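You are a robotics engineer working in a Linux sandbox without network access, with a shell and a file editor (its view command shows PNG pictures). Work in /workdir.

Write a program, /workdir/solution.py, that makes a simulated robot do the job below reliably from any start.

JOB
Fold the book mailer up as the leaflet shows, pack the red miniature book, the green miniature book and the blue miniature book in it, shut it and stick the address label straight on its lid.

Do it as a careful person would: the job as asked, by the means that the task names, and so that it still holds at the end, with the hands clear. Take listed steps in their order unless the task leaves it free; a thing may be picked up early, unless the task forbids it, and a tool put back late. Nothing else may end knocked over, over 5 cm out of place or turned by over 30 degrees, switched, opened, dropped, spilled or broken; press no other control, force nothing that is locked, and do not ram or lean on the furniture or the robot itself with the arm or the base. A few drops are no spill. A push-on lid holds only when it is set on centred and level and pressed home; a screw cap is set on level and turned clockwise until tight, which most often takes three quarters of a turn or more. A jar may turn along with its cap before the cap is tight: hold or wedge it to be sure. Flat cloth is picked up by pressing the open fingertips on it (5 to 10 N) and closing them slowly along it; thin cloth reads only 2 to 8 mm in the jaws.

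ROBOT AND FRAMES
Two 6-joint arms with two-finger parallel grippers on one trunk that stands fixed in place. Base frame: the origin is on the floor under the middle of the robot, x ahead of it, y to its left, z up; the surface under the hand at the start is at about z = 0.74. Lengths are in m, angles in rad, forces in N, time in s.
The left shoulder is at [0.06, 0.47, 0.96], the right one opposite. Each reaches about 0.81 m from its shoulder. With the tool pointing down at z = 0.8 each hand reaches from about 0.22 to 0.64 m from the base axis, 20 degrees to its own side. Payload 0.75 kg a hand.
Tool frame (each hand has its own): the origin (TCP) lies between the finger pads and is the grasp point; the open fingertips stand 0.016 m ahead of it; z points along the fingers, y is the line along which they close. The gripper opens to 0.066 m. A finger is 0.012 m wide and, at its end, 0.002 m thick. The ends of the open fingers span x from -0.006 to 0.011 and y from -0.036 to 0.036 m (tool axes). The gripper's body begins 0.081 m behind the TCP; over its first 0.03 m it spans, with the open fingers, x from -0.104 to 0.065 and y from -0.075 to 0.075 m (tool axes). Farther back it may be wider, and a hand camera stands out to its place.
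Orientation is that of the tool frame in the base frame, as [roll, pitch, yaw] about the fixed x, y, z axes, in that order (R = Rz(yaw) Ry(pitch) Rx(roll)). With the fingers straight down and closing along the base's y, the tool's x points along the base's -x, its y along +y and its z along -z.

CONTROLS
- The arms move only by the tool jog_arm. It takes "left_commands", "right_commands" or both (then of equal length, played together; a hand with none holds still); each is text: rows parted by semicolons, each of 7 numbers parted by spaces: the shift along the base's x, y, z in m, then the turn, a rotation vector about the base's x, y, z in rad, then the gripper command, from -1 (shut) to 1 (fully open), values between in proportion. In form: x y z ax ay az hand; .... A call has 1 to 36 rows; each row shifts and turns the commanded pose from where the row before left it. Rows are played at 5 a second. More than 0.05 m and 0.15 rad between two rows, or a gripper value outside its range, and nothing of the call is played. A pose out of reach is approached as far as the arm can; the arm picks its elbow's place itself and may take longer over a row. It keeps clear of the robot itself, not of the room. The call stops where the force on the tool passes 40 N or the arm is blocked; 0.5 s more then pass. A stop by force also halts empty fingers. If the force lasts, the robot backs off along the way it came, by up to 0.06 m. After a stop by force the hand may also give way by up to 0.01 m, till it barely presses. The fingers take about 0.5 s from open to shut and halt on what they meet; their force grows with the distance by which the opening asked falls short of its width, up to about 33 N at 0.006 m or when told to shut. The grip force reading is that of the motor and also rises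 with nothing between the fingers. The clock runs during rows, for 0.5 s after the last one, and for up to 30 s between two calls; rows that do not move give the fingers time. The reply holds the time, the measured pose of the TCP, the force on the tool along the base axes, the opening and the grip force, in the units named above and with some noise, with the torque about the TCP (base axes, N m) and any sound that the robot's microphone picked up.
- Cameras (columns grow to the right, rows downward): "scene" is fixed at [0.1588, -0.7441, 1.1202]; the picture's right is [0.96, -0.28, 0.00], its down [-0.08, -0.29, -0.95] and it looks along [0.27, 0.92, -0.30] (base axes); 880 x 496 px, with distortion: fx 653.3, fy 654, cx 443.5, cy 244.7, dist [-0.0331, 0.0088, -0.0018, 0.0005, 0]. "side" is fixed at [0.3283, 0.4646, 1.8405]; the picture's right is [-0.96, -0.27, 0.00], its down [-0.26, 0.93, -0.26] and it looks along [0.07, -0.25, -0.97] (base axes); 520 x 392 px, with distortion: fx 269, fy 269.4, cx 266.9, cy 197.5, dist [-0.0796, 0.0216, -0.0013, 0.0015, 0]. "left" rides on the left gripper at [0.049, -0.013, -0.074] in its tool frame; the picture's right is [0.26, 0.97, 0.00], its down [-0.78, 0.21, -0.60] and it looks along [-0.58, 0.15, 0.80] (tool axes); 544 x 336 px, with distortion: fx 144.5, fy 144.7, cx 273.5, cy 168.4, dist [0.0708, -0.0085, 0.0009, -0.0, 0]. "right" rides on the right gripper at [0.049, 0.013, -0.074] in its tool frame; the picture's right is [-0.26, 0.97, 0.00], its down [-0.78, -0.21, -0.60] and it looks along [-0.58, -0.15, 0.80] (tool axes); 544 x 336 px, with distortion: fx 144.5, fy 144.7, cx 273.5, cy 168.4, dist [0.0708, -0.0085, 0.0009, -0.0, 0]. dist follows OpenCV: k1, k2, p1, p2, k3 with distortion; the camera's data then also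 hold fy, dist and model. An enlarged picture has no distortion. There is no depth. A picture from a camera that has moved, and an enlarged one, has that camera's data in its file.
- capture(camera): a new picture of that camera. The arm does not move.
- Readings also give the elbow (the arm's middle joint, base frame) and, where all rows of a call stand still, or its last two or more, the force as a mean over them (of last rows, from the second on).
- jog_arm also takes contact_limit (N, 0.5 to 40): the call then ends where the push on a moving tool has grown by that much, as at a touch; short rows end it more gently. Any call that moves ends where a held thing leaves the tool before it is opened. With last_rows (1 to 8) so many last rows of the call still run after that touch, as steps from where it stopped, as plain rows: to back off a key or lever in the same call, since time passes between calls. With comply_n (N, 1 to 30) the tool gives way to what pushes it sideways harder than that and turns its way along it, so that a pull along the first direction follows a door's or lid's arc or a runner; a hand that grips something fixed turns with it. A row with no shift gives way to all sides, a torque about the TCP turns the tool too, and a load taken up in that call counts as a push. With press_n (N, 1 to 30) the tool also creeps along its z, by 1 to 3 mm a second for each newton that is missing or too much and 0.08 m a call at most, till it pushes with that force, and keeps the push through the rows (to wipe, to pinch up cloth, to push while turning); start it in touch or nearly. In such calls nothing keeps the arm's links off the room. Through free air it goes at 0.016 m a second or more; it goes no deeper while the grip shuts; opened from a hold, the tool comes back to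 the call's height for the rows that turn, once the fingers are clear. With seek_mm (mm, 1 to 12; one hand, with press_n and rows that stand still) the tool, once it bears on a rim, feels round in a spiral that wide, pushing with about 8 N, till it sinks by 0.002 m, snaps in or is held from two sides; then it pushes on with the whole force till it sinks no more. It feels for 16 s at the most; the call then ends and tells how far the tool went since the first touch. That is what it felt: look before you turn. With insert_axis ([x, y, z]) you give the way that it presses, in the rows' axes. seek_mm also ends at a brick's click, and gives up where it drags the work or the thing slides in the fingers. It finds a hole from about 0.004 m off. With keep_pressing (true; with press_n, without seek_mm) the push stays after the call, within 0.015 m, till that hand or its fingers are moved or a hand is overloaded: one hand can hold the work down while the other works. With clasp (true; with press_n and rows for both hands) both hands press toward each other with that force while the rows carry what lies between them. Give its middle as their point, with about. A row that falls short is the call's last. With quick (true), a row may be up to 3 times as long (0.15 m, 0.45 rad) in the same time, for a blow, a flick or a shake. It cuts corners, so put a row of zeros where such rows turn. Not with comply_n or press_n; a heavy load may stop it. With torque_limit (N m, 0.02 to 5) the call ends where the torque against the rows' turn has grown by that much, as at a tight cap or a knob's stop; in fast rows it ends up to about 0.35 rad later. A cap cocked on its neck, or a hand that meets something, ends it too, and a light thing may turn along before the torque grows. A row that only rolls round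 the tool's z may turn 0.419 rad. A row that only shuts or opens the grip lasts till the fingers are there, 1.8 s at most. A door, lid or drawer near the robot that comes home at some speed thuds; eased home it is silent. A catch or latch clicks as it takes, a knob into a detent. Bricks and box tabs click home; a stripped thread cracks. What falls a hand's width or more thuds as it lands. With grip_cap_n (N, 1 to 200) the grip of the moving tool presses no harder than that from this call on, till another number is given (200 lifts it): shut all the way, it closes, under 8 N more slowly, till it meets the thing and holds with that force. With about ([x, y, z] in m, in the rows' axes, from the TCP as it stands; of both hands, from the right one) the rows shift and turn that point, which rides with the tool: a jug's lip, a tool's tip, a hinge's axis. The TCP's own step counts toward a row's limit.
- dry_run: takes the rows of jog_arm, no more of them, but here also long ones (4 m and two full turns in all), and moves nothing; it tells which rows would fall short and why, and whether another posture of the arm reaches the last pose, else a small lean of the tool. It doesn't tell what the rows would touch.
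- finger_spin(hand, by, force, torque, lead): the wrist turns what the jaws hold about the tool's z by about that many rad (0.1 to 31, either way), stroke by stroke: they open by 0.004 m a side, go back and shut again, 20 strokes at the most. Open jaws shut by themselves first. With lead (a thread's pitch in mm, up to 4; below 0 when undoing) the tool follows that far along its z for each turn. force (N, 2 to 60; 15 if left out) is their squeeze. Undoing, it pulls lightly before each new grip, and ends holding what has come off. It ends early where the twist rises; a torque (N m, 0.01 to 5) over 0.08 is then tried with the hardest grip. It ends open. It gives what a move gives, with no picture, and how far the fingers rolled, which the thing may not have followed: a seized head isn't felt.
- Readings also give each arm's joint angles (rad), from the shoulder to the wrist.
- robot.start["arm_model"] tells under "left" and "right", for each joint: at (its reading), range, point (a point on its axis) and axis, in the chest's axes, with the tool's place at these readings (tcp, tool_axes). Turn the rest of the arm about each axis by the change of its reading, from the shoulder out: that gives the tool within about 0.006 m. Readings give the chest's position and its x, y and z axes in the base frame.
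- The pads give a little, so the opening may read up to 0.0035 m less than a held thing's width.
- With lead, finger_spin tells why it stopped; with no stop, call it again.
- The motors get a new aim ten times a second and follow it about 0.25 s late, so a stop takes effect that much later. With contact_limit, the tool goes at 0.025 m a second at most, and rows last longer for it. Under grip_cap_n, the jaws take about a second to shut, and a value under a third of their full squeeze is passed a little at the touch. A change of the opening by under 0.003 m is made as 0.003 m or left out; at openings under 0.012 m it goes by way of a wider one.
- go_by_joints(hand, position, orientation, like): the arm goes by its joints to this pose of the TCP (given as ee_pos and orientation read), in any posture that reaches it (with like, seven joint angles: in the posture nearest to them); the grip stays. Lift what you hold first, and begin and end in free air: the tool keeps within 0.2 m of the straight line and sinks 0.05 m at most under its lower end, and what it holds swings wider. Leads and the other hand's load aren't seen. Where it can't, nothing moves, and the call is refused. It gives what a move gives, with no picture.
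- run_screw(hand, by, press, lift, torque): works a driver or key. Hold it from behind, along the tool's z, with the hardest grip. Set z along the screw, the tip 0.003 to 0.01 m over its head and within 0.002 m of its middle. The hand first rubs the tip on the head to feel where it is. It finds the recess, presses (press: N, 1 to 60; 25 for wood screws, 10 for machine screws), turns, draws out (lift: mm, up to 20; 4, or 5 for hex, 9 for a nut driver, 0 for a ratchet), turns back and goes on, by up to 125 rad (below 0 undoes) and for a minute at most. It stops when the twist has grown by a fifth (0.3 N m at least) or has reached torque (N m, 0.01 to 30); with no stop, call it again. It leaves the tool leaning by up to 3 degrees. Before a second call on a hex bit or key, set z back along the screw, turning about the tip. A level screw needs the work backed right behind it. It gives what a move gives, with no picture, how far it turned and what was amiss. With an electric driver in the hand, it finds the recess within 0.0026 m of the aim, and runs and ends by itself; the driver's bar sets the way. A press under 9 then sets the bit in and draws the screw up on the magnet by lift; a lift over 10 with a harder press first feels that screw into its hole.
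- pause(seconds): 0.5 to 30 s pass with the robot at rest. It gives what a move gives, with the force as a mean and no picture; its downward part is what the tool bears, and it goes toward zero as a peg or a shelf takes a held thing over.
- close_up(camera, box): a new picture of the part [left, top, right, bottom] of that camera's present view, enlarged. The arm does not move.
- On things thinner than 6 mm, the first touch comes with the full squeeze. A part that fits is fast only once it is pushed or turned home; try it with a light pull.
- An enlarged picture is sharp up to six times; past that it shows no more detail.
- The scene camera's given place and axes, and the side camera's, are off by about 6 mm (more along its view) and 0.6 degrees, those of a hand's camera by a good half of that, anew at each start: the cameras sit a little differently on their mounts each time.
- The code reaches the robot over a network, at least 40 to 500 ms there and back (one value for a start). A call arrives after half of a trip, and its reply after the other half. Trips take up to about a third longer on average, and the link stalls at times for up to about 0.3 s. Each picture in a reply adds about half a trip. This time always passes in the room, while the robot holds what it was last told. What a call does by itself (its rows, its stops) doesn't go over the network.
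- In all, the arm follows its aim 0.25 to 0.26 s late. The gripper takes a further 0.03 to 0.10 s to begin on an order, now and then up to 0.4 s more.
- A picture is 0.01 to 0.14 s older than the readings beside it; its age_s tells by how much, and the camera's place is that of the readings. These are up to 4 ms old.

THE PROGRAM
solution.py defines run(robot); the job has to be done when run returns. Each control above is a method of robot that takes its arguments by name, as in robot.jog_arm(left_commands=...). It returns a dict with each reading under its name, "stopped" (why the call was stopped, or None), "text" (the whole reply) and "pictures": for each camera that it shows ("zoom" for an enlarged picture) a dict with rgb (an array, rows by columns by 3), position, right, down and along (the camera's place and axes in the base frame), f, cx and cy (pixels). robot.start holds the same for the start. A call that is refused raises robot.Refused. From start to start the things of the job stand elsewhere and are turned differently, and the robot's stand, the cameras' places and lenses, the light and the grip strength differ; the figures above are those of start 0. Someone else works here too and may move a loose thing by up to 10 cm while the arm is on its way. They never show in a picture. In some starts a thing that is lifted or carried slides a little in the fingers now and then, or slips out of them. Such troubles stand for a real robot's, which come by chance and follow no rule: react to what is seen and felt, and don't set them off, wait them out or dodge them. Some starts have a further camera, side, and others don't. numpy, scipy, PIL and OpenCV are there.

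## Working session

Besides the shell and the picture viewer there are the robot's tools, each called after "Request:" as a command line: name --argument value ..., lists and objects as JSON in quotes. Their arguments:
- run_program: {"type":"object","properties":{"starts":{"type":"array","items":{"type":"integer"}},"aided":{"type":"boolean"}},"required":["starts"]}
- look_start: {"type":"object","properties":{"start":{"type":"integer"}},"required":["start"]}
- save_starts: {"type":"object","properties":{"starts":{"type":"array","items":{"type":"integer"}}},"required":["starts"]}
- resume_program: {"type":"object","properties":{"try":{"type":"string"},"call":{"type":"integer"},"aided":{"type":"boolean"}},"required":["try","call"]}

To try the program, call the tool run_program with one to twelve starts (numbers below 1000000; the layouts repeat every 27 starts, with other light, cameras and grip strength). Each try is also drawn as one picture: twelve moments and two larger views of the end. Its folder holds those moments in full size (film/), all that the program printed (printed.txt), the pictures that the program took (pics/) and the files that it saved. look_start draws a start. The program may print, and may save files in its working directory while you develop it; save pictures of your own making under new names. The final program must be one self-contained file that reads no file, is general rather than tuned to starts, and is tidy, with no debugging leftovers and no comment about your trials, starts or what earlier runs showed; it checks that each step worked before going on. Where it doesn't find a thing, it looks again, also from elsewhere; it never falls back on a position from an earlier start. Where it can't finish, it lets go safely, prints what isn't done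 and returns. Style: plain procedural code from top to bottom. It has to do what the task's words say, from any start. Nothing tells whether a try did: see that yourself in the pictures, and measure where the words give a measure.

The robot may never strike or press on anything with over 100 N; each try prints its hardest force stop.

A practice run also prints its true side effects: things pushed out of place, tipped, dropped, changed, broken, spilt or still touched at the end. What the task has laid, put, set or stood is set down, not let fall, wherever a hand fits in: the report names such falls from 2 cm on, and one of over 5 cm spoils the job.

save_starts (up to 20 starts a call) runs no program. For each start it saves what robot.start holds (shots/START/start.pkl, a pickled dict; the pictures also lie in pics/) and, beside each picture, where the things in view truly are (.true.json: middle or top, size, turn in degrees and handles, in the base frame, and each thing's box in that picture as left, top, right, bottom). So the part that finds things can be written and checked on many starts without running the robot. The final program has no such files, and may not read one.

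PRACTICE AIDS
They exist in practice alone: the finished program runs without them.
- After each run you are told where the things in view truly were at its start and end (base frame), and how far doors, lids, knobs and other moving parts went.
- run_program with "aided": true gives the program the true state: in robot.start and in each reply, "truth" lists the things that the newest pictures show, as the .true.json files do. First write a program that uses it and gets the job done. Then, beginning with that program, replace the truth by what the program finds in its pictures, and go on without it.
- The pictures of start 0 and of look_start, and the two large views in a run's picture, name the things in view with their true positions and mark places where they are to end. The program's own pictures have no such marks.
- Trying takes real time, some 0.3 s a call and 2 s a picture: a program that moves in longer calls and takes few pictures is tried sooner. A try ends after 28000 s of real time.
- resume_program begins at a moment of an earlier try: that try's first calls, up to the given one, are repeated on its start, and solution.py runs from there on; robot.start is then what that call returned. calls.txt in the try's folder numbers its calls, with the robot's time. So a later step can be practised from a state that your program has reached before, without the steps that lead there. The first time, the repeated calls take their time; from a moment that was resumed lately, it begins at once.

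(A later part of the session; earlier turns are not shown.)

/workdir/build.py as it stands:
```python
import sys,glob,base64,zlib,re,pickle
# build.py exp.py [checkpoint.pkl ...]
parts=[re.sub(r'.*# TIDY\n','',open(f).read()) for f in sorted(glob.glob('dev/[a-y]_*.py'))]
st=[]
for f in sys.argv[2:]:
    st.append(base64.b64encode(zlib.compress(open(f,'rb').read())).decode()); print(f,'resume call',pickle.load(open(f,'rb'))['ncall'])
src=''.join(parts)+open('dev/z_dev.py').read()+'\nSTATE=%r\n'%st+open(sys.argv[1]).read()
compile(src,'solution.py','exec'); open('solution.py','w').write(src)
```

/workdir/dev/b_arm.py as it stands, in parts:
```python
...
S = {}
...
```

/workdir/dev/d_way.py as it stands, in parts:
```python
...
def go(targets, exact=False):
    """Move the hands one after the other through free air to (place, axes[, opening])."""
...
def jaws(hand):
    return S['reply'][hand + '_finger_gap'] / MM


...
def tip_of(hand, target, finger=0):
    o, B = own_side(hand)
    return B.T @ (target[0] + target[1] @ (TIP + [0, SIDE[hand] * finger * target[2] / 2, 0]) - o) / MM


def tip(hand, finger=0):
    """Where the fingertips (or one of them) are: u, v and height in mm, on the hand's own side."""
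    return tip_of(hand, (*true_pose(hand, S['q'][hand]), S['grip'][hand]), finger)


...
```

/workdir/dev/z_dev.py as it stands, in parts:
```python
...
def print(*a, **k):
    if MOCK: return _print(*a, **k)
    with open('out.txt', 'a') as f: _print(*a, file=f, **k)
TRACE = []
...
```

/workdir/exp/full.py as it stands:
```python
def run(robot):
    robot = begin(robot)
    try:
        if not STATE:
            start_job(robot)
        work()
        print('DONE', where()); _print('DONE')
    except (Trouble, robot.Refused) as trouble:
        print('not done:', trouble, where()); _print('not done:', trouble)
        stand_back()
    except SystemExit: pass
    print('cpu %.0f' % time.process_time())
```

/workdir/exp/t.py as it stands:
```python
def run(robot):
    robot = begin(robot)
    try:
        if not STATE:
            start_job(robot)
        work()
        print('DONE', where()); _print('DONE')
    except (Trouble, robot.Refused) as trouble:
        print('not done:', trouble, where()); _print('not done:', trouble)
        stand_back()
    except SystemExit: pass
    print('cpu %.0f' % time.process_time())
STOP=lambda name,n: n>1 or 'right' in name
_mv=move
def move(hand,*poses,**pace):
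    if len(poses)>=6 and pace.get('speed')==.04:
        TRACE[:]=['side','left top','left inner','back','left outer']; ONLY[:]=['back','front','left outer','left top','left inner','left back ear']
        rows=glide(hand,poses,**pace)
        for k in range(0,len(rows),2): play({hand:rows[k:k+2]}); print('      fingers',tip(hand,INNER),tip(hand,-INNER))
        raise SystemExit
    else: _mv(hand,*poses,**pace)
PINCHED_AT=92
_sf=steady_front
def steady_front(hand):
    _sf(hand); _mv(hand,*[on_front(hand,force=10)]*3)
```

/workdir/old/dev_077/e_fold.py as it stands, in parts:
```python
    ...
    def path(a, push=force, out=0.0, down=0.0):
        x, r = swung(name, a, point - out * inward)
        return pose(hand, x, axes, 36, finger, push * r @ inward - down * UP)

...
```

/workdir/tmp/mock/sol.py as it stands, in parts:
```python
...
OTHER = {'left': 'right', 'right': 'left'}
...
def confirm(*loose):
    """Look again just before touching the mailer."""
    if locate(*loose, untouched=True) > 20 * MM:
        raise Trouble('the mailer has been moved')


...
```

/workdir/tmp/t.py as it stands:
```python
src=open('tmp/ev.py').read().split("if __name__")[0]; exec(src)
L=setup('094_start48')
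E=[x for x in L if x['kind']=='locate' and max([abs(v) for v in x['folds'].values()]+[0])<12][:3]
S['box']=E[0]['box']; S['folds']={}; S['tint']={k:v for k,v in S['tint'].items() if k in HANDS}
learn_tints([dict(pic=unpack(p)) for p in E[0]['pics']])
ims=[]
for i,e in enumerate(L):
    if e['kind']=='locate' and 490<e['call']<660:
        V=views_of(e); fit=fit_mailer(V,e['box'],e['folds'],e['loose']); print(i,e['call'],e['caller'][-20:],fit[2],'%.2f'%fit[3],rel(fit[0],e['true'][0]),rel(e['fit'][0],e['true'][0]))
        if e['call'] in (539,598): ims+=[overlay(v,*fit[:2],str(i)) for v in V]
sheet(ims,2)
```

```bash
cd /workdir && cat exp/full.py > exp/t.py && cat >> exp/t.py <<'E'
STOP = lambda name, n: n > 1 or 'shut' in name
ONLY = ['right wing', 'lid', 'back', 'base']
def pinch_flap(hand, path):
    go({hand: path()[0]}, True)
    confirm()
    start, sweep, pinch, release = path()
    move(hand, start, sweep[0], speed=0.08)
    TRACE[:] = ['side' if 'side' in S['lens'] else 'scene', 'right wing', 'lid']
    for p in sweep[1:] + pinch[:1]:
        move(hand, p, speed=0.08)
        print('      aim', tip_of(hand, p, 1).round(), 'finger', tip(hand, 1).round(), 'holder', tip(OTHER[hand]).round(), jaws(OTHER[hand]))
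    TRACE[:] = []
    move(hand, *pinch[1:], speed=0.06)
    move(hand, *release, speed=0.08)
E
python3 build.py exp/t.py runs/109_start81/ck_481.pkl; sed -n 1,45p dev/c_shape.py
```

```text
runs/109_start81/ck_481.pkl resume call 481

# ---------------------------------------------------------------- the mailer's shape

HALF = 1.5 * MM


def make_panels():
    """The die-cut's panels, flat: u to the right, v toward the lid, in the card's middle plane."""
    panels = {}

    def add(name, parent, pivot, axis, outline):
        panels[name] = dict(parent=parent, pivot=np.array([*pivot, 0]) * MM, axis=np.array(axis, float),
                            outline=np.array(outline, float) * MM)

    def mirrored(half):
        return half + [(-u, v) for u, v in half[::-1]]

    notch = [(10.8 * np.cos(a), -114.3 + 11 * np.sin(a)) for a in np.radians([0, 30, 60, 88])]
    corner = [(64.3 + 23 * np.sin(a), 248 + 23 * np.cos(a)) for a in np.radians([0, 22.5, 45, 67.5, 90])]
    add('base', None, (0, 51.5), (-1, 0, 0), mirrored([(103.2, 51.5), (103.2, -51.5)]))
    add('front', 'base', (0, -51.5), (-1, 0, 0), mirrored([(100.2, -51.5), (100.2, -114.3)] + notch))
    add('back', 'base', (0, 51.5), (1, 0, 0), mirrored([(100.2, 114.6), (100.2, 51.5)]))
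    add('lid', 'back', (0, 114.6), (1, 0, 0), mirrored([(92.3, 214.3), (92.3, 114.6)]))
    add('tuck', 'lid', (0, 214.3), (1, 0, 0), mirrored(corner + [(87.3, 214.3)]))
    ear = [(100, 112.6), (122.8, 111), (147.3, 96.7), (147.3, 59.3), (143.4, 55), (100, 54.2)]
    for side, s in SIDE.items():
        for name, parent, outline in [
                ('back ear', 'back', ear),
                ('front ear', 'front', [(u, -v) for u, v in ear[::-1]]),
                ('outer', 'base', [(103.2, 51.5), (110, 52.9), (166.4, 52.9), (166.4, -52.9), (110, -52.9), (103.2, -51.5)]),
                ('top', side + ' outer', [(166.4, 48.7), (173.1, 48.7), (173.1, -48.7), (166.4, -48.7)]),
                ('inner', side + ' top', [(173.1, 48.6), (234.2, 45.7), (234.2, -45.7), (173.1, -48.6)]),
                ('wing', 'lid', [(92.1, 207.8), (146, 188.8), (146, 160), (138.4, 148), (128.5, 135), (118.6, 126.3),
                                 (110.2, 121.4), (100.2, 118.2), (92.1, 117.4)])]:
            add(side + ' ' + name, parent, (s * outline[0][0], 0), (0, -s, 0), [(s * u, v) for u, v in outline][::s])
    return panels


PANELS = make_panels()


def panel_frames(folds):
    """For each panel, the rotation and shift that take its flat points to where the folds put them."""
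    frames = {}
    for name, panel in PANELS.items():
```

Request:
resume_program --try "109_start81" --call 481 --aided true

```text
start 81: the program ran to its end; ended at 924 s after 59 calls; force stops 0; side effects: none; picture: runs/113_start81/film.png
truly, at the start (base frame, m): book mailer middle [0.327, 0.038, 0.741], turned -117.0 degrees; miniature book middle [0.472, 0.386, 0.76], turned 3.0 degrees; book mailer inside top [0.33, 0.036, 0.743], turned -117.0 degrees; miniature book middle [0.462, 0.494, 0.76], turned 6.0 degrees; miniature book middle [0.452, 0.601, 0.76], turned 9.0 degrees; address label middle [0.397, -0.266, 0.815], turned -104.0 degrees; book mailer front wall middle [0.253, 0.075, 0.741], turned to 0.0 degrees (shut 90.0, open 0.0); book mailer right front ear middle [0.199, -0.035, 0.741], turned to -0.0 degrees (shut 90.0, open 0.0); book mailer right outer wall middle [0.266, -0.083, 0.741], turned to -0.0 degrees (shut 90.0, open 0.0); book mailer back wall middle [0.401, 0.001, 0.741], turned to -0.0 degrees (shut 90.0, open 0.0); book mailer left front ear middle [0.309, 0.184, 0.741], turned to -0.0 degrees (shut 90.0, open 0.0); book mailer right wall top middle [0.25, -0.114, 0.741], turned to -0.0 degrees (shut 90.0, open 0.0); book mailer right back ear middle [0.344, -0.108, 0.741], turned to 0.0 degrees (shut 90.0, open 0.0); book mailer left outer wall middle [0.387, 0.159, 0.741], turned to -0.0 degrees (shut 90.0, open 0.0); book mailer right inner wall middle [0.235, -0.144, 0.741], turned to -0.0 degrees (shut 90.0, open 0.0); book mailer left back ear middle [0.454, 0.111, 0.741], turned to 0.0 degrees (shut 90.0, open 0.0)
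truly, at the end (base frame, m): book mailer middle [0.361, 0.096, 0.741], turned -91.0 degrees; miniature book middle [0.363, 0.037, 0.751], turned -89.0 degrees; book mailer inside top [0.365, 0.095, 0.743], turned -91.0 degrees; miniature book middle [0.363, 0.146, 0.751], turned -87.0 degrees; miniature book middle [0.362, 0.091, 0.751], turned -88.0 degrees; address label middle [0.397, -0.266, 0.815], turned -104.0 degrees; book mailer left lid wing middle [0.391, 0.183, 0.854], turned to 100.9 degrees (shut 90.0, open 0.0); book mailer right lid wing middle [0.388, 0.007, 0.854], turned to 101.0 degrees (shut 90.0, open 0.0); book mailer left wall top middle [0.362, 0.196, 0.805], turned to 84.7 degrees (shut 90.0, open 0.0); book mailer right wall top middle [0.359, -0.005, 0.805], turned to 87.3 degrees (shut 90.0, open 0.0); book mailer left outer wall middle [0.362, 0.199, 0.773], turned to 89.6 degrees (shut 90.0, open 0.0); book mailer right outer wall middle [0.359, -0.008, 0.773], turned to 89.6 degrees (shut 90.0, open 0.0); book mailer left front ear middle [0.333, 0.196, 0.772], turned to 89.5 degrees (shut 90.0, open 0.0); book mailer left inner wall middle [0.362, 0.192, 0.774], turned to 94.6 degrees (shut 90.0, open 0.0); book mailer right front ear middle [0.33, -0.004, 0.772], turned to 89.5 degrees (shut 90.0, open 0.0); book mailer right inner wall middle [0.359, -0.001, 0.774], turned to 92.1 degrees (shut 90.0, open 0.0)
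truly, parts that move: book mailer front wall turns from 90 (shut) to 0 (open) degrees: 0 at the start, 0 to 160.3 on the way, 89.1 at the end; book mailer right front ear turns from 90 (shut) to 0 (open) degrees: -0 at the start, -75.2 to 172 on the way, 89.5 at the end; book mailer right outer wall turns from 90 (shut) to 0 (open) degrees: -0 at the start, -0 to 90.4 on the way, 89.6 at the end; book mailer back wall turns from 90 (shut) to 0 (open) degrees: -0 at the start, -0 to 91.2 on the way, 90.1 at the end; book mailer left front ear turns from 90 (shut) to 0 (open) degrees: -0 at the start, -75.2 to 172 on the way, 89.5 at the end; book mailer right wall top turns from 90 (shut) to 0 (open) degrees: -0 at the start, -0.4 to 99.1 on the way, 87.3 at the end; book mailer right back ear turns from 90 (shut) to 0 (open) degrees: 0 at the start, -47.6 to 172 on the way, 89.5 at the end; book mailer left outer wall turns from 90 (shut) to 0 (open) degrees: -0 at the start, -0 to 90.7 on the way, 89.6 at the end
```

```bash
cd /workdir && cut -c1-170 runs/113_start81/out.txt | sed 's/pinch_flap:[0-9]* //'; for r in 102 104 109; do grep -h "wing in #" runs/${r}_start*/out.txt | cut -c1-120; done
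```

```text
>> fold the right wing in [481, 856s] 365,98,-91 B90 F89 LW100 RW-19
   plan wing_stances right 23 None
    ~ 485 fold_wing/steady_front/c m[-1,0,0] n110 s0.61  | e[0,-3,0] 
    ~ 493 fold_wing/pinch_flap/c m[0,-1,0] n42 s0.72  | e[0,0,1] 
  495 box 1,-0,-1 B90 RW-8 | r [139, 72, 113] g11.6 F[-8, 13, -6]
      aim [135.  65. 114.] finger [139.  66. 113.] holder [-19. -52.  33.] 2.0
  499 box 1,-0,-1 B90 | r [141, 64, 114] g11.6 F[-7, 14, -6]
      aim [137.  55. 114.] finger [141.  58. 114.] holder [-19. -52.  33.] 2.0
  503 box 1,-1,-1 B91 L5 RW5 | r [141, 59, 114] g20.8 F[-9, 13, -6]
      aim [136.  44. 114.] finger [141.  49. 114.] holder [-19. -52.  33.] 2.0
  507 box 1,-1,-1 B91 L5 RW12 | r [140, 57, 114] g30.4 F[-5, 12, -5]
      aim [132.  33. 114.] finger [140.  42. 114.] holder [-19. -52.  33.] 2.0
  511 box 1,-1,-1 B91 L6 RW25 | r [133, 52, 111] g41.2 F[3, 1, 4]
      aim [126.  24. 114.] finger [132.  31. 111.] holder [-19. -52.  33.] 2.0
  515 box 1,-1,-1 B91 L7 RW28 | r [127, 54, 112] g51.2 F[6, -1, 4]
      aim [117.  17. 114.] finger [127.  28. 112.] holder [-19. -52.  33.] 2.0
   misfit 5
  519 box 1,-2,-1 B91 L7 RW43 | r [118, 55, 111] g62.0 F[11, -9, 4]
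      aim [107.  13. 114.] finger [118.  24. 111.] holder [-19. -52.  33.] 2.0
   misfit 5
  523 box 1,-2,-1 B91 L6 RW64 | r [106, 57, 114] g65.6 F[7, -5, 4]
      aim [ 96.  11. 114.] finger [105.  24. 113.] holder [-19. -53.  33.] 2.0
  527 box 1,-0,-0 B91 RW101 | r [95, 56, 110] g66.0 F[11, -10, 4]
      aim [ 85.  13. 114.] finger [ 95.  23. 110.] holder [-19. -52.  33.] 2.0
  529 box 0,1,-0 B90 RW118 | r [80, 52, 110] g66.0 F[9, -9, 4]
      aim [ 75.  17. 114.] finger [ 80.  19. 110.] holder [-19. -52.  33.] 2.0
  531 box 0,0,-0 B89 RW119 | r [80, 45, 112] g36.0 F[-9, 11, -8]
      aim [ 78.  25. 114.] finger [ 80.  27. 112.] holder [-19. -52.  33.] 2.0
    ~ 540 fold_wing m[1,-2,0] n276 s0.60 RW104 L1 | e[0,-3,0] 
>> shut the lid [540, 922s] 361,98,-91 B89 F89 LW100 RW104
cpu 4
>> fold the right wing in #2 [633, 1031s] 346,92,-93 B89 F90 LW103 RW29
>> fold the right wing in #3 [655, 1071s] 338,85,-98 B90 F91 LW103 RW24
>> fold the left wing in #2 [512, 826s] 386,89,-89 B89 F91 LW70 RW-20
>> fold the right wing in #2 [502, 896s] 360,91,-95 B91 F90 LW100 RW27
```

```bash
cd /workdir && ls && wc -l dev/*.py && cat tmp/ed.py
```

```text
build.py
dev
exp
geo.py
last.sh
lib.py
mock.py
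mont.py
old
pics
runs
shots
solution.py
start0
tidy.py
tmp
    42 dev/a_head.py
   260 dev/b_arm.py
   100 dev/c_shape.py
   220 dev/d_way.py
   175 dev/e_cam.py
   122 dev/f_cal.py
   206 dev/g_find.py
    58 dev/h_things.py
   212 dev/i_place.py
   185 dev/j_fold.py
   215 dev/k_side.py
   251 dev/l_pack.py
   208 dev/m_shut.py
   163 dev/n_label.py
   135 dev/y_run.py
   125 dev/z_dev.py
  2677 total
def sub(f,a,b,n=1):
    f=f if '/' in f else __import__('glob').glob('dev/%s_*.py'%f)[0]
    s=open(f).read(); assert s.count(a)>=1,(f,a); open(f,'w').write(s.replace(a,b) if n==0 else s.replace(a,b,n))
def between(f,a,b,new):
    f=f if '/' in f else __import__('glob').glob('dev/%s_*.py'%f)[0]
    s=open(f).read(); i=s.index(a); j=s.index(b,i) if b else len(s); open(f,'w').write(s[:i]+new+s[j:])
def note(t): open('NOTES.md','a').write('- '+t+'\n')
```

```bash
cd /workdir && cat dev/k_side.py && cat dev/m_shut.py
```

```text
# ---------------------------------------------------------------- the ears and the side walls

OUTER = lower_finger(pointing(180, 30, 90))
INNER = -lower_finger(pointing(180, 10, -90))


def on_wing(hand, angle, gap=0, back=0):
    """The pose that takes a wing of the upright lid between the fingers, or so many mm short of it."""
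    R, t = panel_frames({**S['folds'], 'right wing': angle})['right wing']
    return drawn_back(pose(hand, R @ [120, 165, 0] + t / MM + 1.5 * UP, facing(R @ (-0.5, -0.87, 0), -R[:, 2]), gap), back)


def bend_stances(hand):
    return pinch_stances(OTHER[hand]) + [(hand, on_wing(hand, *x)) for x in [(0, 44, 60), (0,), (-40,), (-17, 36, 60)]]


def bend_wing(hand):
    """Bend a wing backward, so that the side flap does not catch it."""
    bring(bend_stances, [hand])
    steady_front(OTHER[hand])
    go({hand: on_wing(hand, 5, 44, 60)}, True)
    confirm()
    move(hand, on_wing(hand, 5, 44, 60), *[on_wing(hand, 5, gap) for gap in (44, 20, 0, 0, 0)], speed=0.08)
    if jaws(hand) < 1.2:
        raise Trouble('the wing is not between the fingers')
    move(hand, *[on_wing(hand, *x) for x in [(-10,), (-25,), (-40,), (-40,), (-28,), (-17, 8), (-17, 36), (-17, 36), (-17, 36, 60)]], speed=0.08)
    expect({hand + ' wing': -17})
    park(hand)
    locate('back')


def round_flap(hand, way, crease, height, u, out, gap):
    """The pose with one fingertip so far along from a flap's crease and so far out from the mailer's middle."""
    lean = np.interp(u, [-10, 38], [58 + 2 * way, 48]) - max(0, 35 - height) / 5
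    return pose(hand, (crease + u, way * out, height), facing(pointing(180, lean)[:, 2], (0, -1, 0)), gap, way)


def flap_path(hand, way, wall, crease, height, length, angle, dip=0):
    """Poses that come up to an upright flap, sweep it round its crease, pinch it flat on its wall, and let go.

    A sweep that dips so many mm at first spares a wall that is not held."""
    def at(u, out, gap, above=0):
        return round_flap(hand, way, crease, height + above, u, out, gap)

    radius, bent = length - 13, np.radians(min(angle, 0))
    outside = wall + 27 - 0.75 * length * np.sin(bent)
    sweep = [at(4 + radius * np.cos(a), wall - radius * np.sin(a), np.interp(a, [0, 1.4], [12, 66]), np.interp(a, [0.8, 1.7], [-dip, 0]))
             for a in np.linspace(bent, 2.1, 10)]
    pinch = [at(-14, 25, 36)] + [at(-14, min(49.5, 54 - gap), gap) for gap in (20, 10, 0, 0, 0)]
    release = [at(-12, 52.5 - gap, gap) for gap in (20, 40, length + 9, length + 9)]
    return at(length + 21, outside + 2, 12, 35), [at(length * np.cos(bent) - 9, outside, 12, -dip)] + sweep, pinch, release + [drawn_back(release[-1], 85)]


def pinch_flap(hand, path):
    go({hand: path()[0]}, True)
    confirm()
    start, sweep, pinch, release = path()
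    move(hand, start, *sweep, speed=0.08)
    move(hand, *pinch, speed=0.06)
    move(hand, *release, speed=0.08)


def path_stances(hand, path):
    start, sweep, pinch, release = path
    return [(hand, target) for target in (start, *sweep[::3], pinch[-1], release[-1])]


def ear_path(hand, wall):
    return flap_path(hand, 1 if wall == 'back' else -1, swung('back', fold(wall), (0, 86, 0))[0][1], 100, 35, 47,
                     fold('%s %s ear' % (hand, wall)), 22 * (wall == 'back'))


def on_inner(raised, bend, d):
    """Place (u, height) on the outside of the inner wall, d mm from its crease."""
    R, t = panel_frames({'right outer': raised, 'right top': min(bend, 90), 'right inner': max(0, bend - 90)})['right inner']
    return (R @ [173.1 + d, 0, -2] + t / MM + 1.5 * UP)[[0, 2]]


def under_flap(hand, u, height, lean=30):
    return pose(hand, (u, -28, height), pointing(180, lean, 90), 66, OUTER)


def raise_stances(hand):
    return pinch_stances(OTHER[hand]) + [(hand, under_flap(hand, *x)) for x in [
        (248, 90), (248, 5), (216, 5), on_inner(50, 0, 36), (*on_inner(90, 75, 36), 45), (175, 125)]]


def ear_stances(hand):
    return raise_stances(hand) + path_stances(hand, ear_path(hand, 'back')) + path_stances(hand, ear_path(hand, 'front'))


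def fold_ear(hand, wall):
    """Fold an ear of the front or back wall in."""
    ear = '%s %s ear' % (hand, wall)
    bring(ear_stances, [hand])
    steady_front(OTHER[hand])
    S['swept'].add(ear)
    pinch_flap(hand, lambda: ear_path(hand, wall))
    expect({ear: 100, wall: max(fold(wall), 84)})
    park(hand)
    locate(ear, 'back')


def raise_flap(hand):
    """Lift the mailer to get a finger under a side flap, stand that up and break its upper crease."""
    holder = OTHER[hand]
    bring(raise_stances, [hand])
    steady_front(holder)
    go({hand: under_flap(hand, 248, 90)})
    confirm()
    move(holder, on_front(holder), on_front(holder, 60, v=-48.5), speed=0.06)
    move(hand, *[under_flap(hand, *x) for x in [(248, 10), (240, 5), (216, 5)]], speed=0.08)
    move(holder, on_front(holder), on_front(holder, force=10), speed=0.06)
    move(hand, *[under_flap(hand, *on_inner(a, 0, np.interp(a, [10, 40], [42, 36]))) for a in range(10, 91, 10)],
         *[under_flap(hand, *on_inner(90, bend, 36), 30 + bend / 5) for bend in (20, 40, 60, 78)], speed=0.08)
    move(hand, *[under_flap(hand, *x) for x in [(*on_inner(90, 40, 40), 33), (140, 112), (175, 125)]], speed=0.1)
    expect({hand + ' outer': 50, hand + ' top': 26})
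    park(hand)
    locate(hand + ' outer', hand + ' wing')


def astride(hand, height, gap, force=0, u=100, lean=0.5):
    """The pose that takes a side wall between the fingers."""
    return pose(hand, (u, -22, height), pointing(180, lean, -90), gap, push=(0, 0, -force))


def behind_flap(hand, u, height, lean, gap):
    return pose(hand, (u, -22, height), pointing(180, lean, -90 + np.interp(u, [70, 190], [0, 15]) * (height > 70)), gap, INNER)


def rolling(hand, bend, d):
    """The pose with one finger on the inner wall as it is rolled down, and the other backing the outer wall."""
    lean = np.interp(bend, [70, 110, 145], [24, 17, -3])
    u, height = on_inner(90, bend, d)
    backing = np.interp(bend, [60, 85, 108, 125], [132, 128, 109, 105])
    return behind_flap(hand, u, height, lean, max(13, (backing - u) / np.cos(np.radians(lean))))


def looks_closed(hand):
    return fold(hand + ' outer') > 78 and fold(hand + ' top') + fold(hand + ' inner') > 155


def wall_closed(hand):
    """Whether a side wall looks closed, after it has clicked or has been pressed home twice."""
    return S['pressed'][hand] >= 2 and looks_closed(hand)


def way_to_roll(hand):
    """Poses that stand the side flap up and roll it; one that is rolled already is taken by its outer wall."""
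    roll = [rolling(hand, *x) for x in [(35, 20), (60, 20), (85, 26), (108, 36), (125, 44), (140, 48), (150, 48), (158, 46)]]
    if looks_closed(hand):
        return [astride(hand, height, 30) for height in (118, 75, 40, 20)]
    if fold(hand + ' inner') > 35:
        return [pose(hand, (u, -22, height), pointing(180, 24, -90), 66, -INNER) for u, height in [(170, 115), (165, 46), (135, 48), (112, 52)]] + roll[3:]
    return [behind_flap(hand, *x) for x in [(195, 135, 8, 10), (192, 80, 8, 10), (140, 86, 12, 24)]] + roll


def roll_stances(hand):
    return pinch_stances(OTHER[hand]) + [(hand, target) for target in (
        *way_to_roll(hand), astride(hand, 6, 0), astride(hand, 17, 0, lean=-3), astride(hand, 118, 26))]


def squeeze_wall(hand):
    """Squeeze the side wall shut low down; rolling the hand meanwhile lifts the tab along the floor to its slot."""
    for _ in range(4):
        middle = 104.5 - jaws(hand) / 2
        limit_grip(hand, 8)
        move(hand, *[astride(hand, 17, 0, 6, middle, -3)] * 3, astride(hand, 17, 0, 0, middle, -3))
        middle = 104.5 - jaws(hand) / 2
        limit_grip(hand, FULL_GRIP)
        move(hand, *[astride(hand, 17 + 2 * f, 0, 0, middle + f * (100 - middle), -3 + 10 * f) for f in (0.2, 0.4, 0.6, 0.8, 1, 1, 1)])
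        print('   squeezed %.1f' % jaws(hand))  # DEV
        if jaws(hand) < 11:
            break
    move(hand, *[astride(hand, 19, 0)] * 3)


def roll_flap(hand):
    """Roll the inner wall down over the ears, stroke its tab into the slot and press the wall home from above."""
    holder = OTHER[hand]
    bring(roll_stances, [hand])
    steady_front(holder)
    go({hand: way_to_roll(hand)[0]})
    confirm()
    way, clicks = way_to_roll(hand), S['clicks']
    move(hand, *way[:3], speed=0.08)
    move(hand, *way[3:], speed=0.04)
    expect({hand + ' ' + name: 90 for name in ('outer', 'top', 'inner', 'back ear', 'front ear')})
    squeeze_wall(hand)
    for force in (8, 12, 16, 16):
        if S['clicks'] > clicks:
            break
        print('   stroke', force)  # DEV
        limit_grip(hand, 4)
        press(hand, *[astride(hand, 26, 0)] * 2, speed=0.03)
        limit_grip(hand, force)
        press(hand, *[astride(hand, 26, 0)] * 2, astride(hand, 24, 0, 0.8 * force), astride(hand, 8, 0, 1.25 * force), speed=0.02)
    limit_grip(hand, 8)
    press(hand, *[astride(hand, 15, 0)] * 2)
    u = np.clip(tip(hand)[0], 95, 105)
    limit_grip(hand, FULL_GRIP)
    press(hand, *[astride(hand, 15, 26, u=u)] * 3)
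    move(hand, astride(hand, 17, 26, u=u), astride(hand, 78, 26, u=u), speed=0.1)
    move(hand, *[astride(hand, 78, 1, u=u)] * 2, astride(hand, 70, 1, u=u), speed=0.06)
    settle([hand], tries=1)
    press(hand, astride(hand, 66, 1, 2, u), astride(hand, 65, 1, 17, u), speed=0.06)
    print('   top pressed', u, tip(hand))  # DEV
    clicked = S['clicks'] > clicks
    S['pressed'][hand] += 1 + clicked
    unload(hand, rise=40)
    expect({'back': 90, 'lid': 0})
    park(*HANDS)
    locate('back', *[hand + ' outer'] * (not clicked))


# ---------------------------------------------------------------- shutting the mailer


def on_top(name, lid, tuck, u, beyond, off=0.0):
    """A point (u, v, height) on the outside of the lid or the tuck, so many mm beyond the crease between them."""
    R, t = panel_frames({'back': 90, 'lid': lid, 'tuck': tuck})[name]
    return R @ [u, 214.3 + beyond, -2 - off] + t / MM + 1.5 * UP


def wing_path(hand):
    return flap_path(hand, 1, on_top('lid', fold('lid'), 0, 0, -50)[1], 92, 114, 54, fold(hand + ' wing'))


def wing_stances(hand):
    return pinch_stances(OTHER[hand]) + path_stances(hand, wing_path(hand))


def fold_wing(hand):
    """Fold a wing of the lid right over, so that it stays in."""
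    bring(wing_stances, [hand])
    steady_front(OTHER[hand])
    pinch_flap(hand, lambda: wing_path(hand))
    expect({hand + ' wing': 102})
    park(hand, OTHER[hand])
    locate(hand + ' wing', 'lid')


def round_wing(hand, d, gap):
    return pose(hand, on_top('lid', fold('lid'), 0, 92, -42, -d), pointing(100, 42, 180), gap)


def set_wing(hand):
    """Take the wing loosely between the fingers, so that it stands square to the lid."""
    go({hand: round_wing(hand, 85, 44)}, True)
    confirm()
    move(hand, round_wing(hand, 85, 44), round_wing(hand, 40, 44), speed=0.06)
    settle([hand])
    move(hand, *[round_wing(hand, 40, gap) for gap in (20, 5, 5, 5, 5, 20, 30, 30)], round_wing(hand, 85, 30), speed=0.08)
    expect({hand + ' wing': 90})


def on_wall(hand, height, force=0, u=98.5):
    return pose(hand, (u, -5, height), pointing(180, 43, 90), push=(0, 0, -force))


def press_wall(hand):
    """Hold the mailer down by the top of a side wall, clear of the lid."""
    go({hand: on_wall(hand, 95)}, True)
    confirm()
    for u in (98.5, 96, 101):
        move(hand, on_wall(hand, 85, u=u), on_wall(hand, 70, u=u), speed=0.06)
        settle([hand])
        press(hand, on_wall(hand, 66, 3, u), on_wall(hand, 66, 12, u), speed=0.04)
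        print('   on wall', tip(hand))  # DEV
        if tip(hand)[2] > 61:
            return
        let_go(hand, 0, 30)
    raise Trouble('the finger slips off the side wall')


def round_tuck(hand, lid, tuck, gap=0, d=27):
    r = turn([np.radians(lid + tuck), 0, 0])
    along = r @ pointing(180, np.interp(lid + tuck, [0, 40], [16, 5]))[:, 2]
    return pose(hand, on_top('tuck', lid, tuck, 25, d, -2), facing(along, r @ (0, -1, 0)), gap)


def crease_tuck(hand):
    """Take the tuck between the fingers from above and turn it over toward the robot."""
    go({hand: round_tuck(hand, fold('lid'), fold('tuck'), 36, 80)}, True)
    confirm()
    lid, tuck = fold('lid'), fold('tuck')
    move(hand, round_tuck(hand, lid, tuck, 36, 80), *[round_tuck(hand, lid, tuck, gap) for gap in (36, 15, 0, 0, 0)], speed=0.08)
    if jaws(hand) < 1.2:
        raise Trouble('the tuck is not between the fingers')
    move(hand, *[round_tuck(hand, lid + f * (-12 - lid), tuck + f * (106 - tuck)) for f in np.linspace(0.1, 1, 10)], speed=0.08)
    print('   tuck turned %.1f' % jaws(hand))  # DEV
    S['swept'].add('tuck')
    expect({'lid': 0, 'tuck': TUCK_REST})
    move(hand, *[round_tuck(hand, *x) for x in [(-8, 90), (-4, 70), (0, 53, 8), (0, 53, 30), (0, 53, 30), (0, 53, 30, 80)]], speed=0.08)
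    park(hand)
    if locate('lid') > 10 * MM:
        raise Trouble('the mailer has slid away')


def tipped(lean):
    """Tool axes that close from front to back, with the fingers leaning so many degrees toward the lid's hinge."""
    return facing(turn([np.radians(lean), 0, 0]) @ pointing(180, 14 - 0.4 * lean)[:, 2], (0, -1, 0))


def over_lid(hand, lid, gap, back, lean=0.0, force=0, off=0):
    """The pose with the far finger on the lid, so far back from the tuck's crease."""
    return pose(hand, on_top('lid', lid, 0, 20, -back, off), tipped(lean), gap, -1, (0, 0, -force))


def lid_pinched(hand, lid, tuck=123):
    """The pose that pinches lid and tuck together at their crease, so that the tuck points in behind the front wall."""
    lean = np.interp(lid, [20, 62], [0, 26])
    slope = np.radians(lid - lean)
    corner = np.radians(180 - tuck) - slope
    d = np.interp(lid, [10, 54, 70], [30, 27, 21])
    back = d * np.cos(corner) / np.cos(slope)
    return over_lid(hand, lid, back * np.sin(slope) + d * np.sin(corner) + 3, back, lean)


def over_tuck(hand, tuck):
    """The pose with the near finger on the tuck and the far one well behind the lid."""
    point, axes = on_top('tuck', fold('lid'), tuck, 20, 32), tipped(0)
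    return pose(hand, point, axes, (point - on_top('lid', fold('lid'), 0, 20, -25)) @ axes[:, 1] + 13, 1)


def lid_shut():
    return fold('lid') >= (84 if S['pressed']['lid'] < 2 else 79)


def press_lid(hand):
    """Press the lid's front edge down; that counts only where the finger gets down to the rim."""
    move(hand, over_lid(hand, 78, 66, 30, 6, 2), over_lid(hand, 90, 66, 28, 6, 3), speed=0.04)
    press(hand, *[over_lid(hand, 90, 66, 28, 6, 14)] * 2)
    print('   lid pressed', tip(hand, -1))  # DEV
    S['pressed']['lid'] += int(tip(hand, -1)[2] < 66)
    expect({'lid': 90, 'tuck': 90})


def shut_lid(hand):
    """Fold the tuck down, lead it in behind the front wall and press the lid home."""
    go({hand: drawn_back(over_tuck(hand, 25), 15)}, True)
    confirm('lid')
    move(hand, drawn_back(over_tuck(hand, 25), 15), *[over_tuck(hand, tuck) for tuck in range(25, 120, 15)], speed=0.04)
    corner = lid_pinched(hand, 10 + 0.5 * fold('lid'))
    move(hand, *[corner] * 2, speed=0.03)
    ahead = creep(hand, [corner] * 3)
    print('   corner', tip(hand) - tip_of(hand, corner), ahead / MM)  # DEV
    if lag(hand, corner) @ corner[1][:, 2] > 7 * MM:
        raise Trouble('the fingers do not get round the tuck')
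    ahead = creep(hand, [lid_pinched(hand, lid) for lid in (20, 30, 38, 45, 50, 55, 60, 66, 72)], ahead)
    print('   led in', tip(hand) - tip_of(hand, lid_pinched(hand, 72)), ahead / MM)  # DEV
    opening = [over_lid(hand, *x) for x in [(73, 37, 33, 21, 2), (75, 44, 33, 13, 2), (76, 44, 33, 12, 2), (77, 54, 32, 8, 2)]]
    press(hand, *[(p + ahead * part, *rest) for (p, *rest), part in zip(opening, (0.8, 0.5, 0.3, 0))], spin=0.25)
    press_lid(hand)


def lid_stances(hand):
    holder = OTHER[hand]
    return label_stances('right') + [(each, round_wing(each, d, 44)) for each in HANDS for d in (40, 85)] + [
        (holder, on_wall(holder, 66)), (holder, on_wall(holder, 95))] + [
        (hand, round_tuck(hand, *x)) for x in [(0, 0, 36, 80), (-6, 53), (-12, 106), (0, 53, 30, 80)]] + [(hand, target) for target in (
            drawn_back(over_tuck(hand, 25), 15), lid_pinched(hand, 50), lid_pinched(hand, 75), over_lid(hand, 90, 66, 28, 6))]


def close_lid():
    """Square the wings, fold the tuck and shut the lid, while one hand holds the mailer down."""
    hand = bring(lid_stances, HANDS)
    holder = OTHER[hand]
    park(*HANDS)
    set_wing(holder)
    press_wall(holder)
    if 'tuck' not in S['swept']:
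        crease_tuck(hand)
    set_wing(hand)
    S['pressed']['lid'] = 0
    shut_lid(hand)
    let_go(holder, 0, 50)
    unload(hand, rise=50)
    park(*HANDS)
    locate('lid')


def under_tuck(hand, lid, u=74):
    return pose(hand, on_top('tuck', lid, fold('tuck'), u, 20, -8) - 9 * UP, UNDER, 66, LOWER)


def open_stances(hand):
    return [(OTHER[hand], on_wall(OTHER[hand], height)) for height in (66, 95)] + [
        (hand, under_tuck(hand, *x)) for x in [(fold('lid') + 4, 115), (fold('lid'),), (-25,), (35, 115)]]


def open_lid():
    """Lift a half-shut lid by its tuck and bend it back, so that it stands up again."""
    hand = bring(open_stances, HANDS)
    park(*HANDS)
    press_wall(OTHER[hand])
    go({hand: under_tuck(hand, fold('lid') + 4, 115)}, True)
    confirm()
    lid = fold('lid') + 4
    move(hand, under_tuck(hand, lid, 115), *[under_tuck(hand, angle) for angle in np.linspace(lid, -25, 10)], speed=0.06)
    move(hand, *[under_tuck(hand, angle) for angle in (-10, 5, 20, 30)], under_tuck(hand, 30, 115), speed=0.06)
    expect({'lid': 0})
    let_go(OTHER[hand], 0, 50)
    park(*HANDS)
    locate('lid')


def home_stances(hand):
    return [(hand, over_lid(hand, lid, 66, 30, 6)) for lid in (55, 90)]


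def press_home():
    """Press a nearly shut lid once more."""
    hand = bring(home_stances, HANDS)
    park(*HANDS)
    go({hand: over_lid(hand, 55, 66, 30, 6)})
    confirm()
    press_lid(hand)
    unload(hand, rise=50)
    park(*HANDS)
    locate('lid')
```

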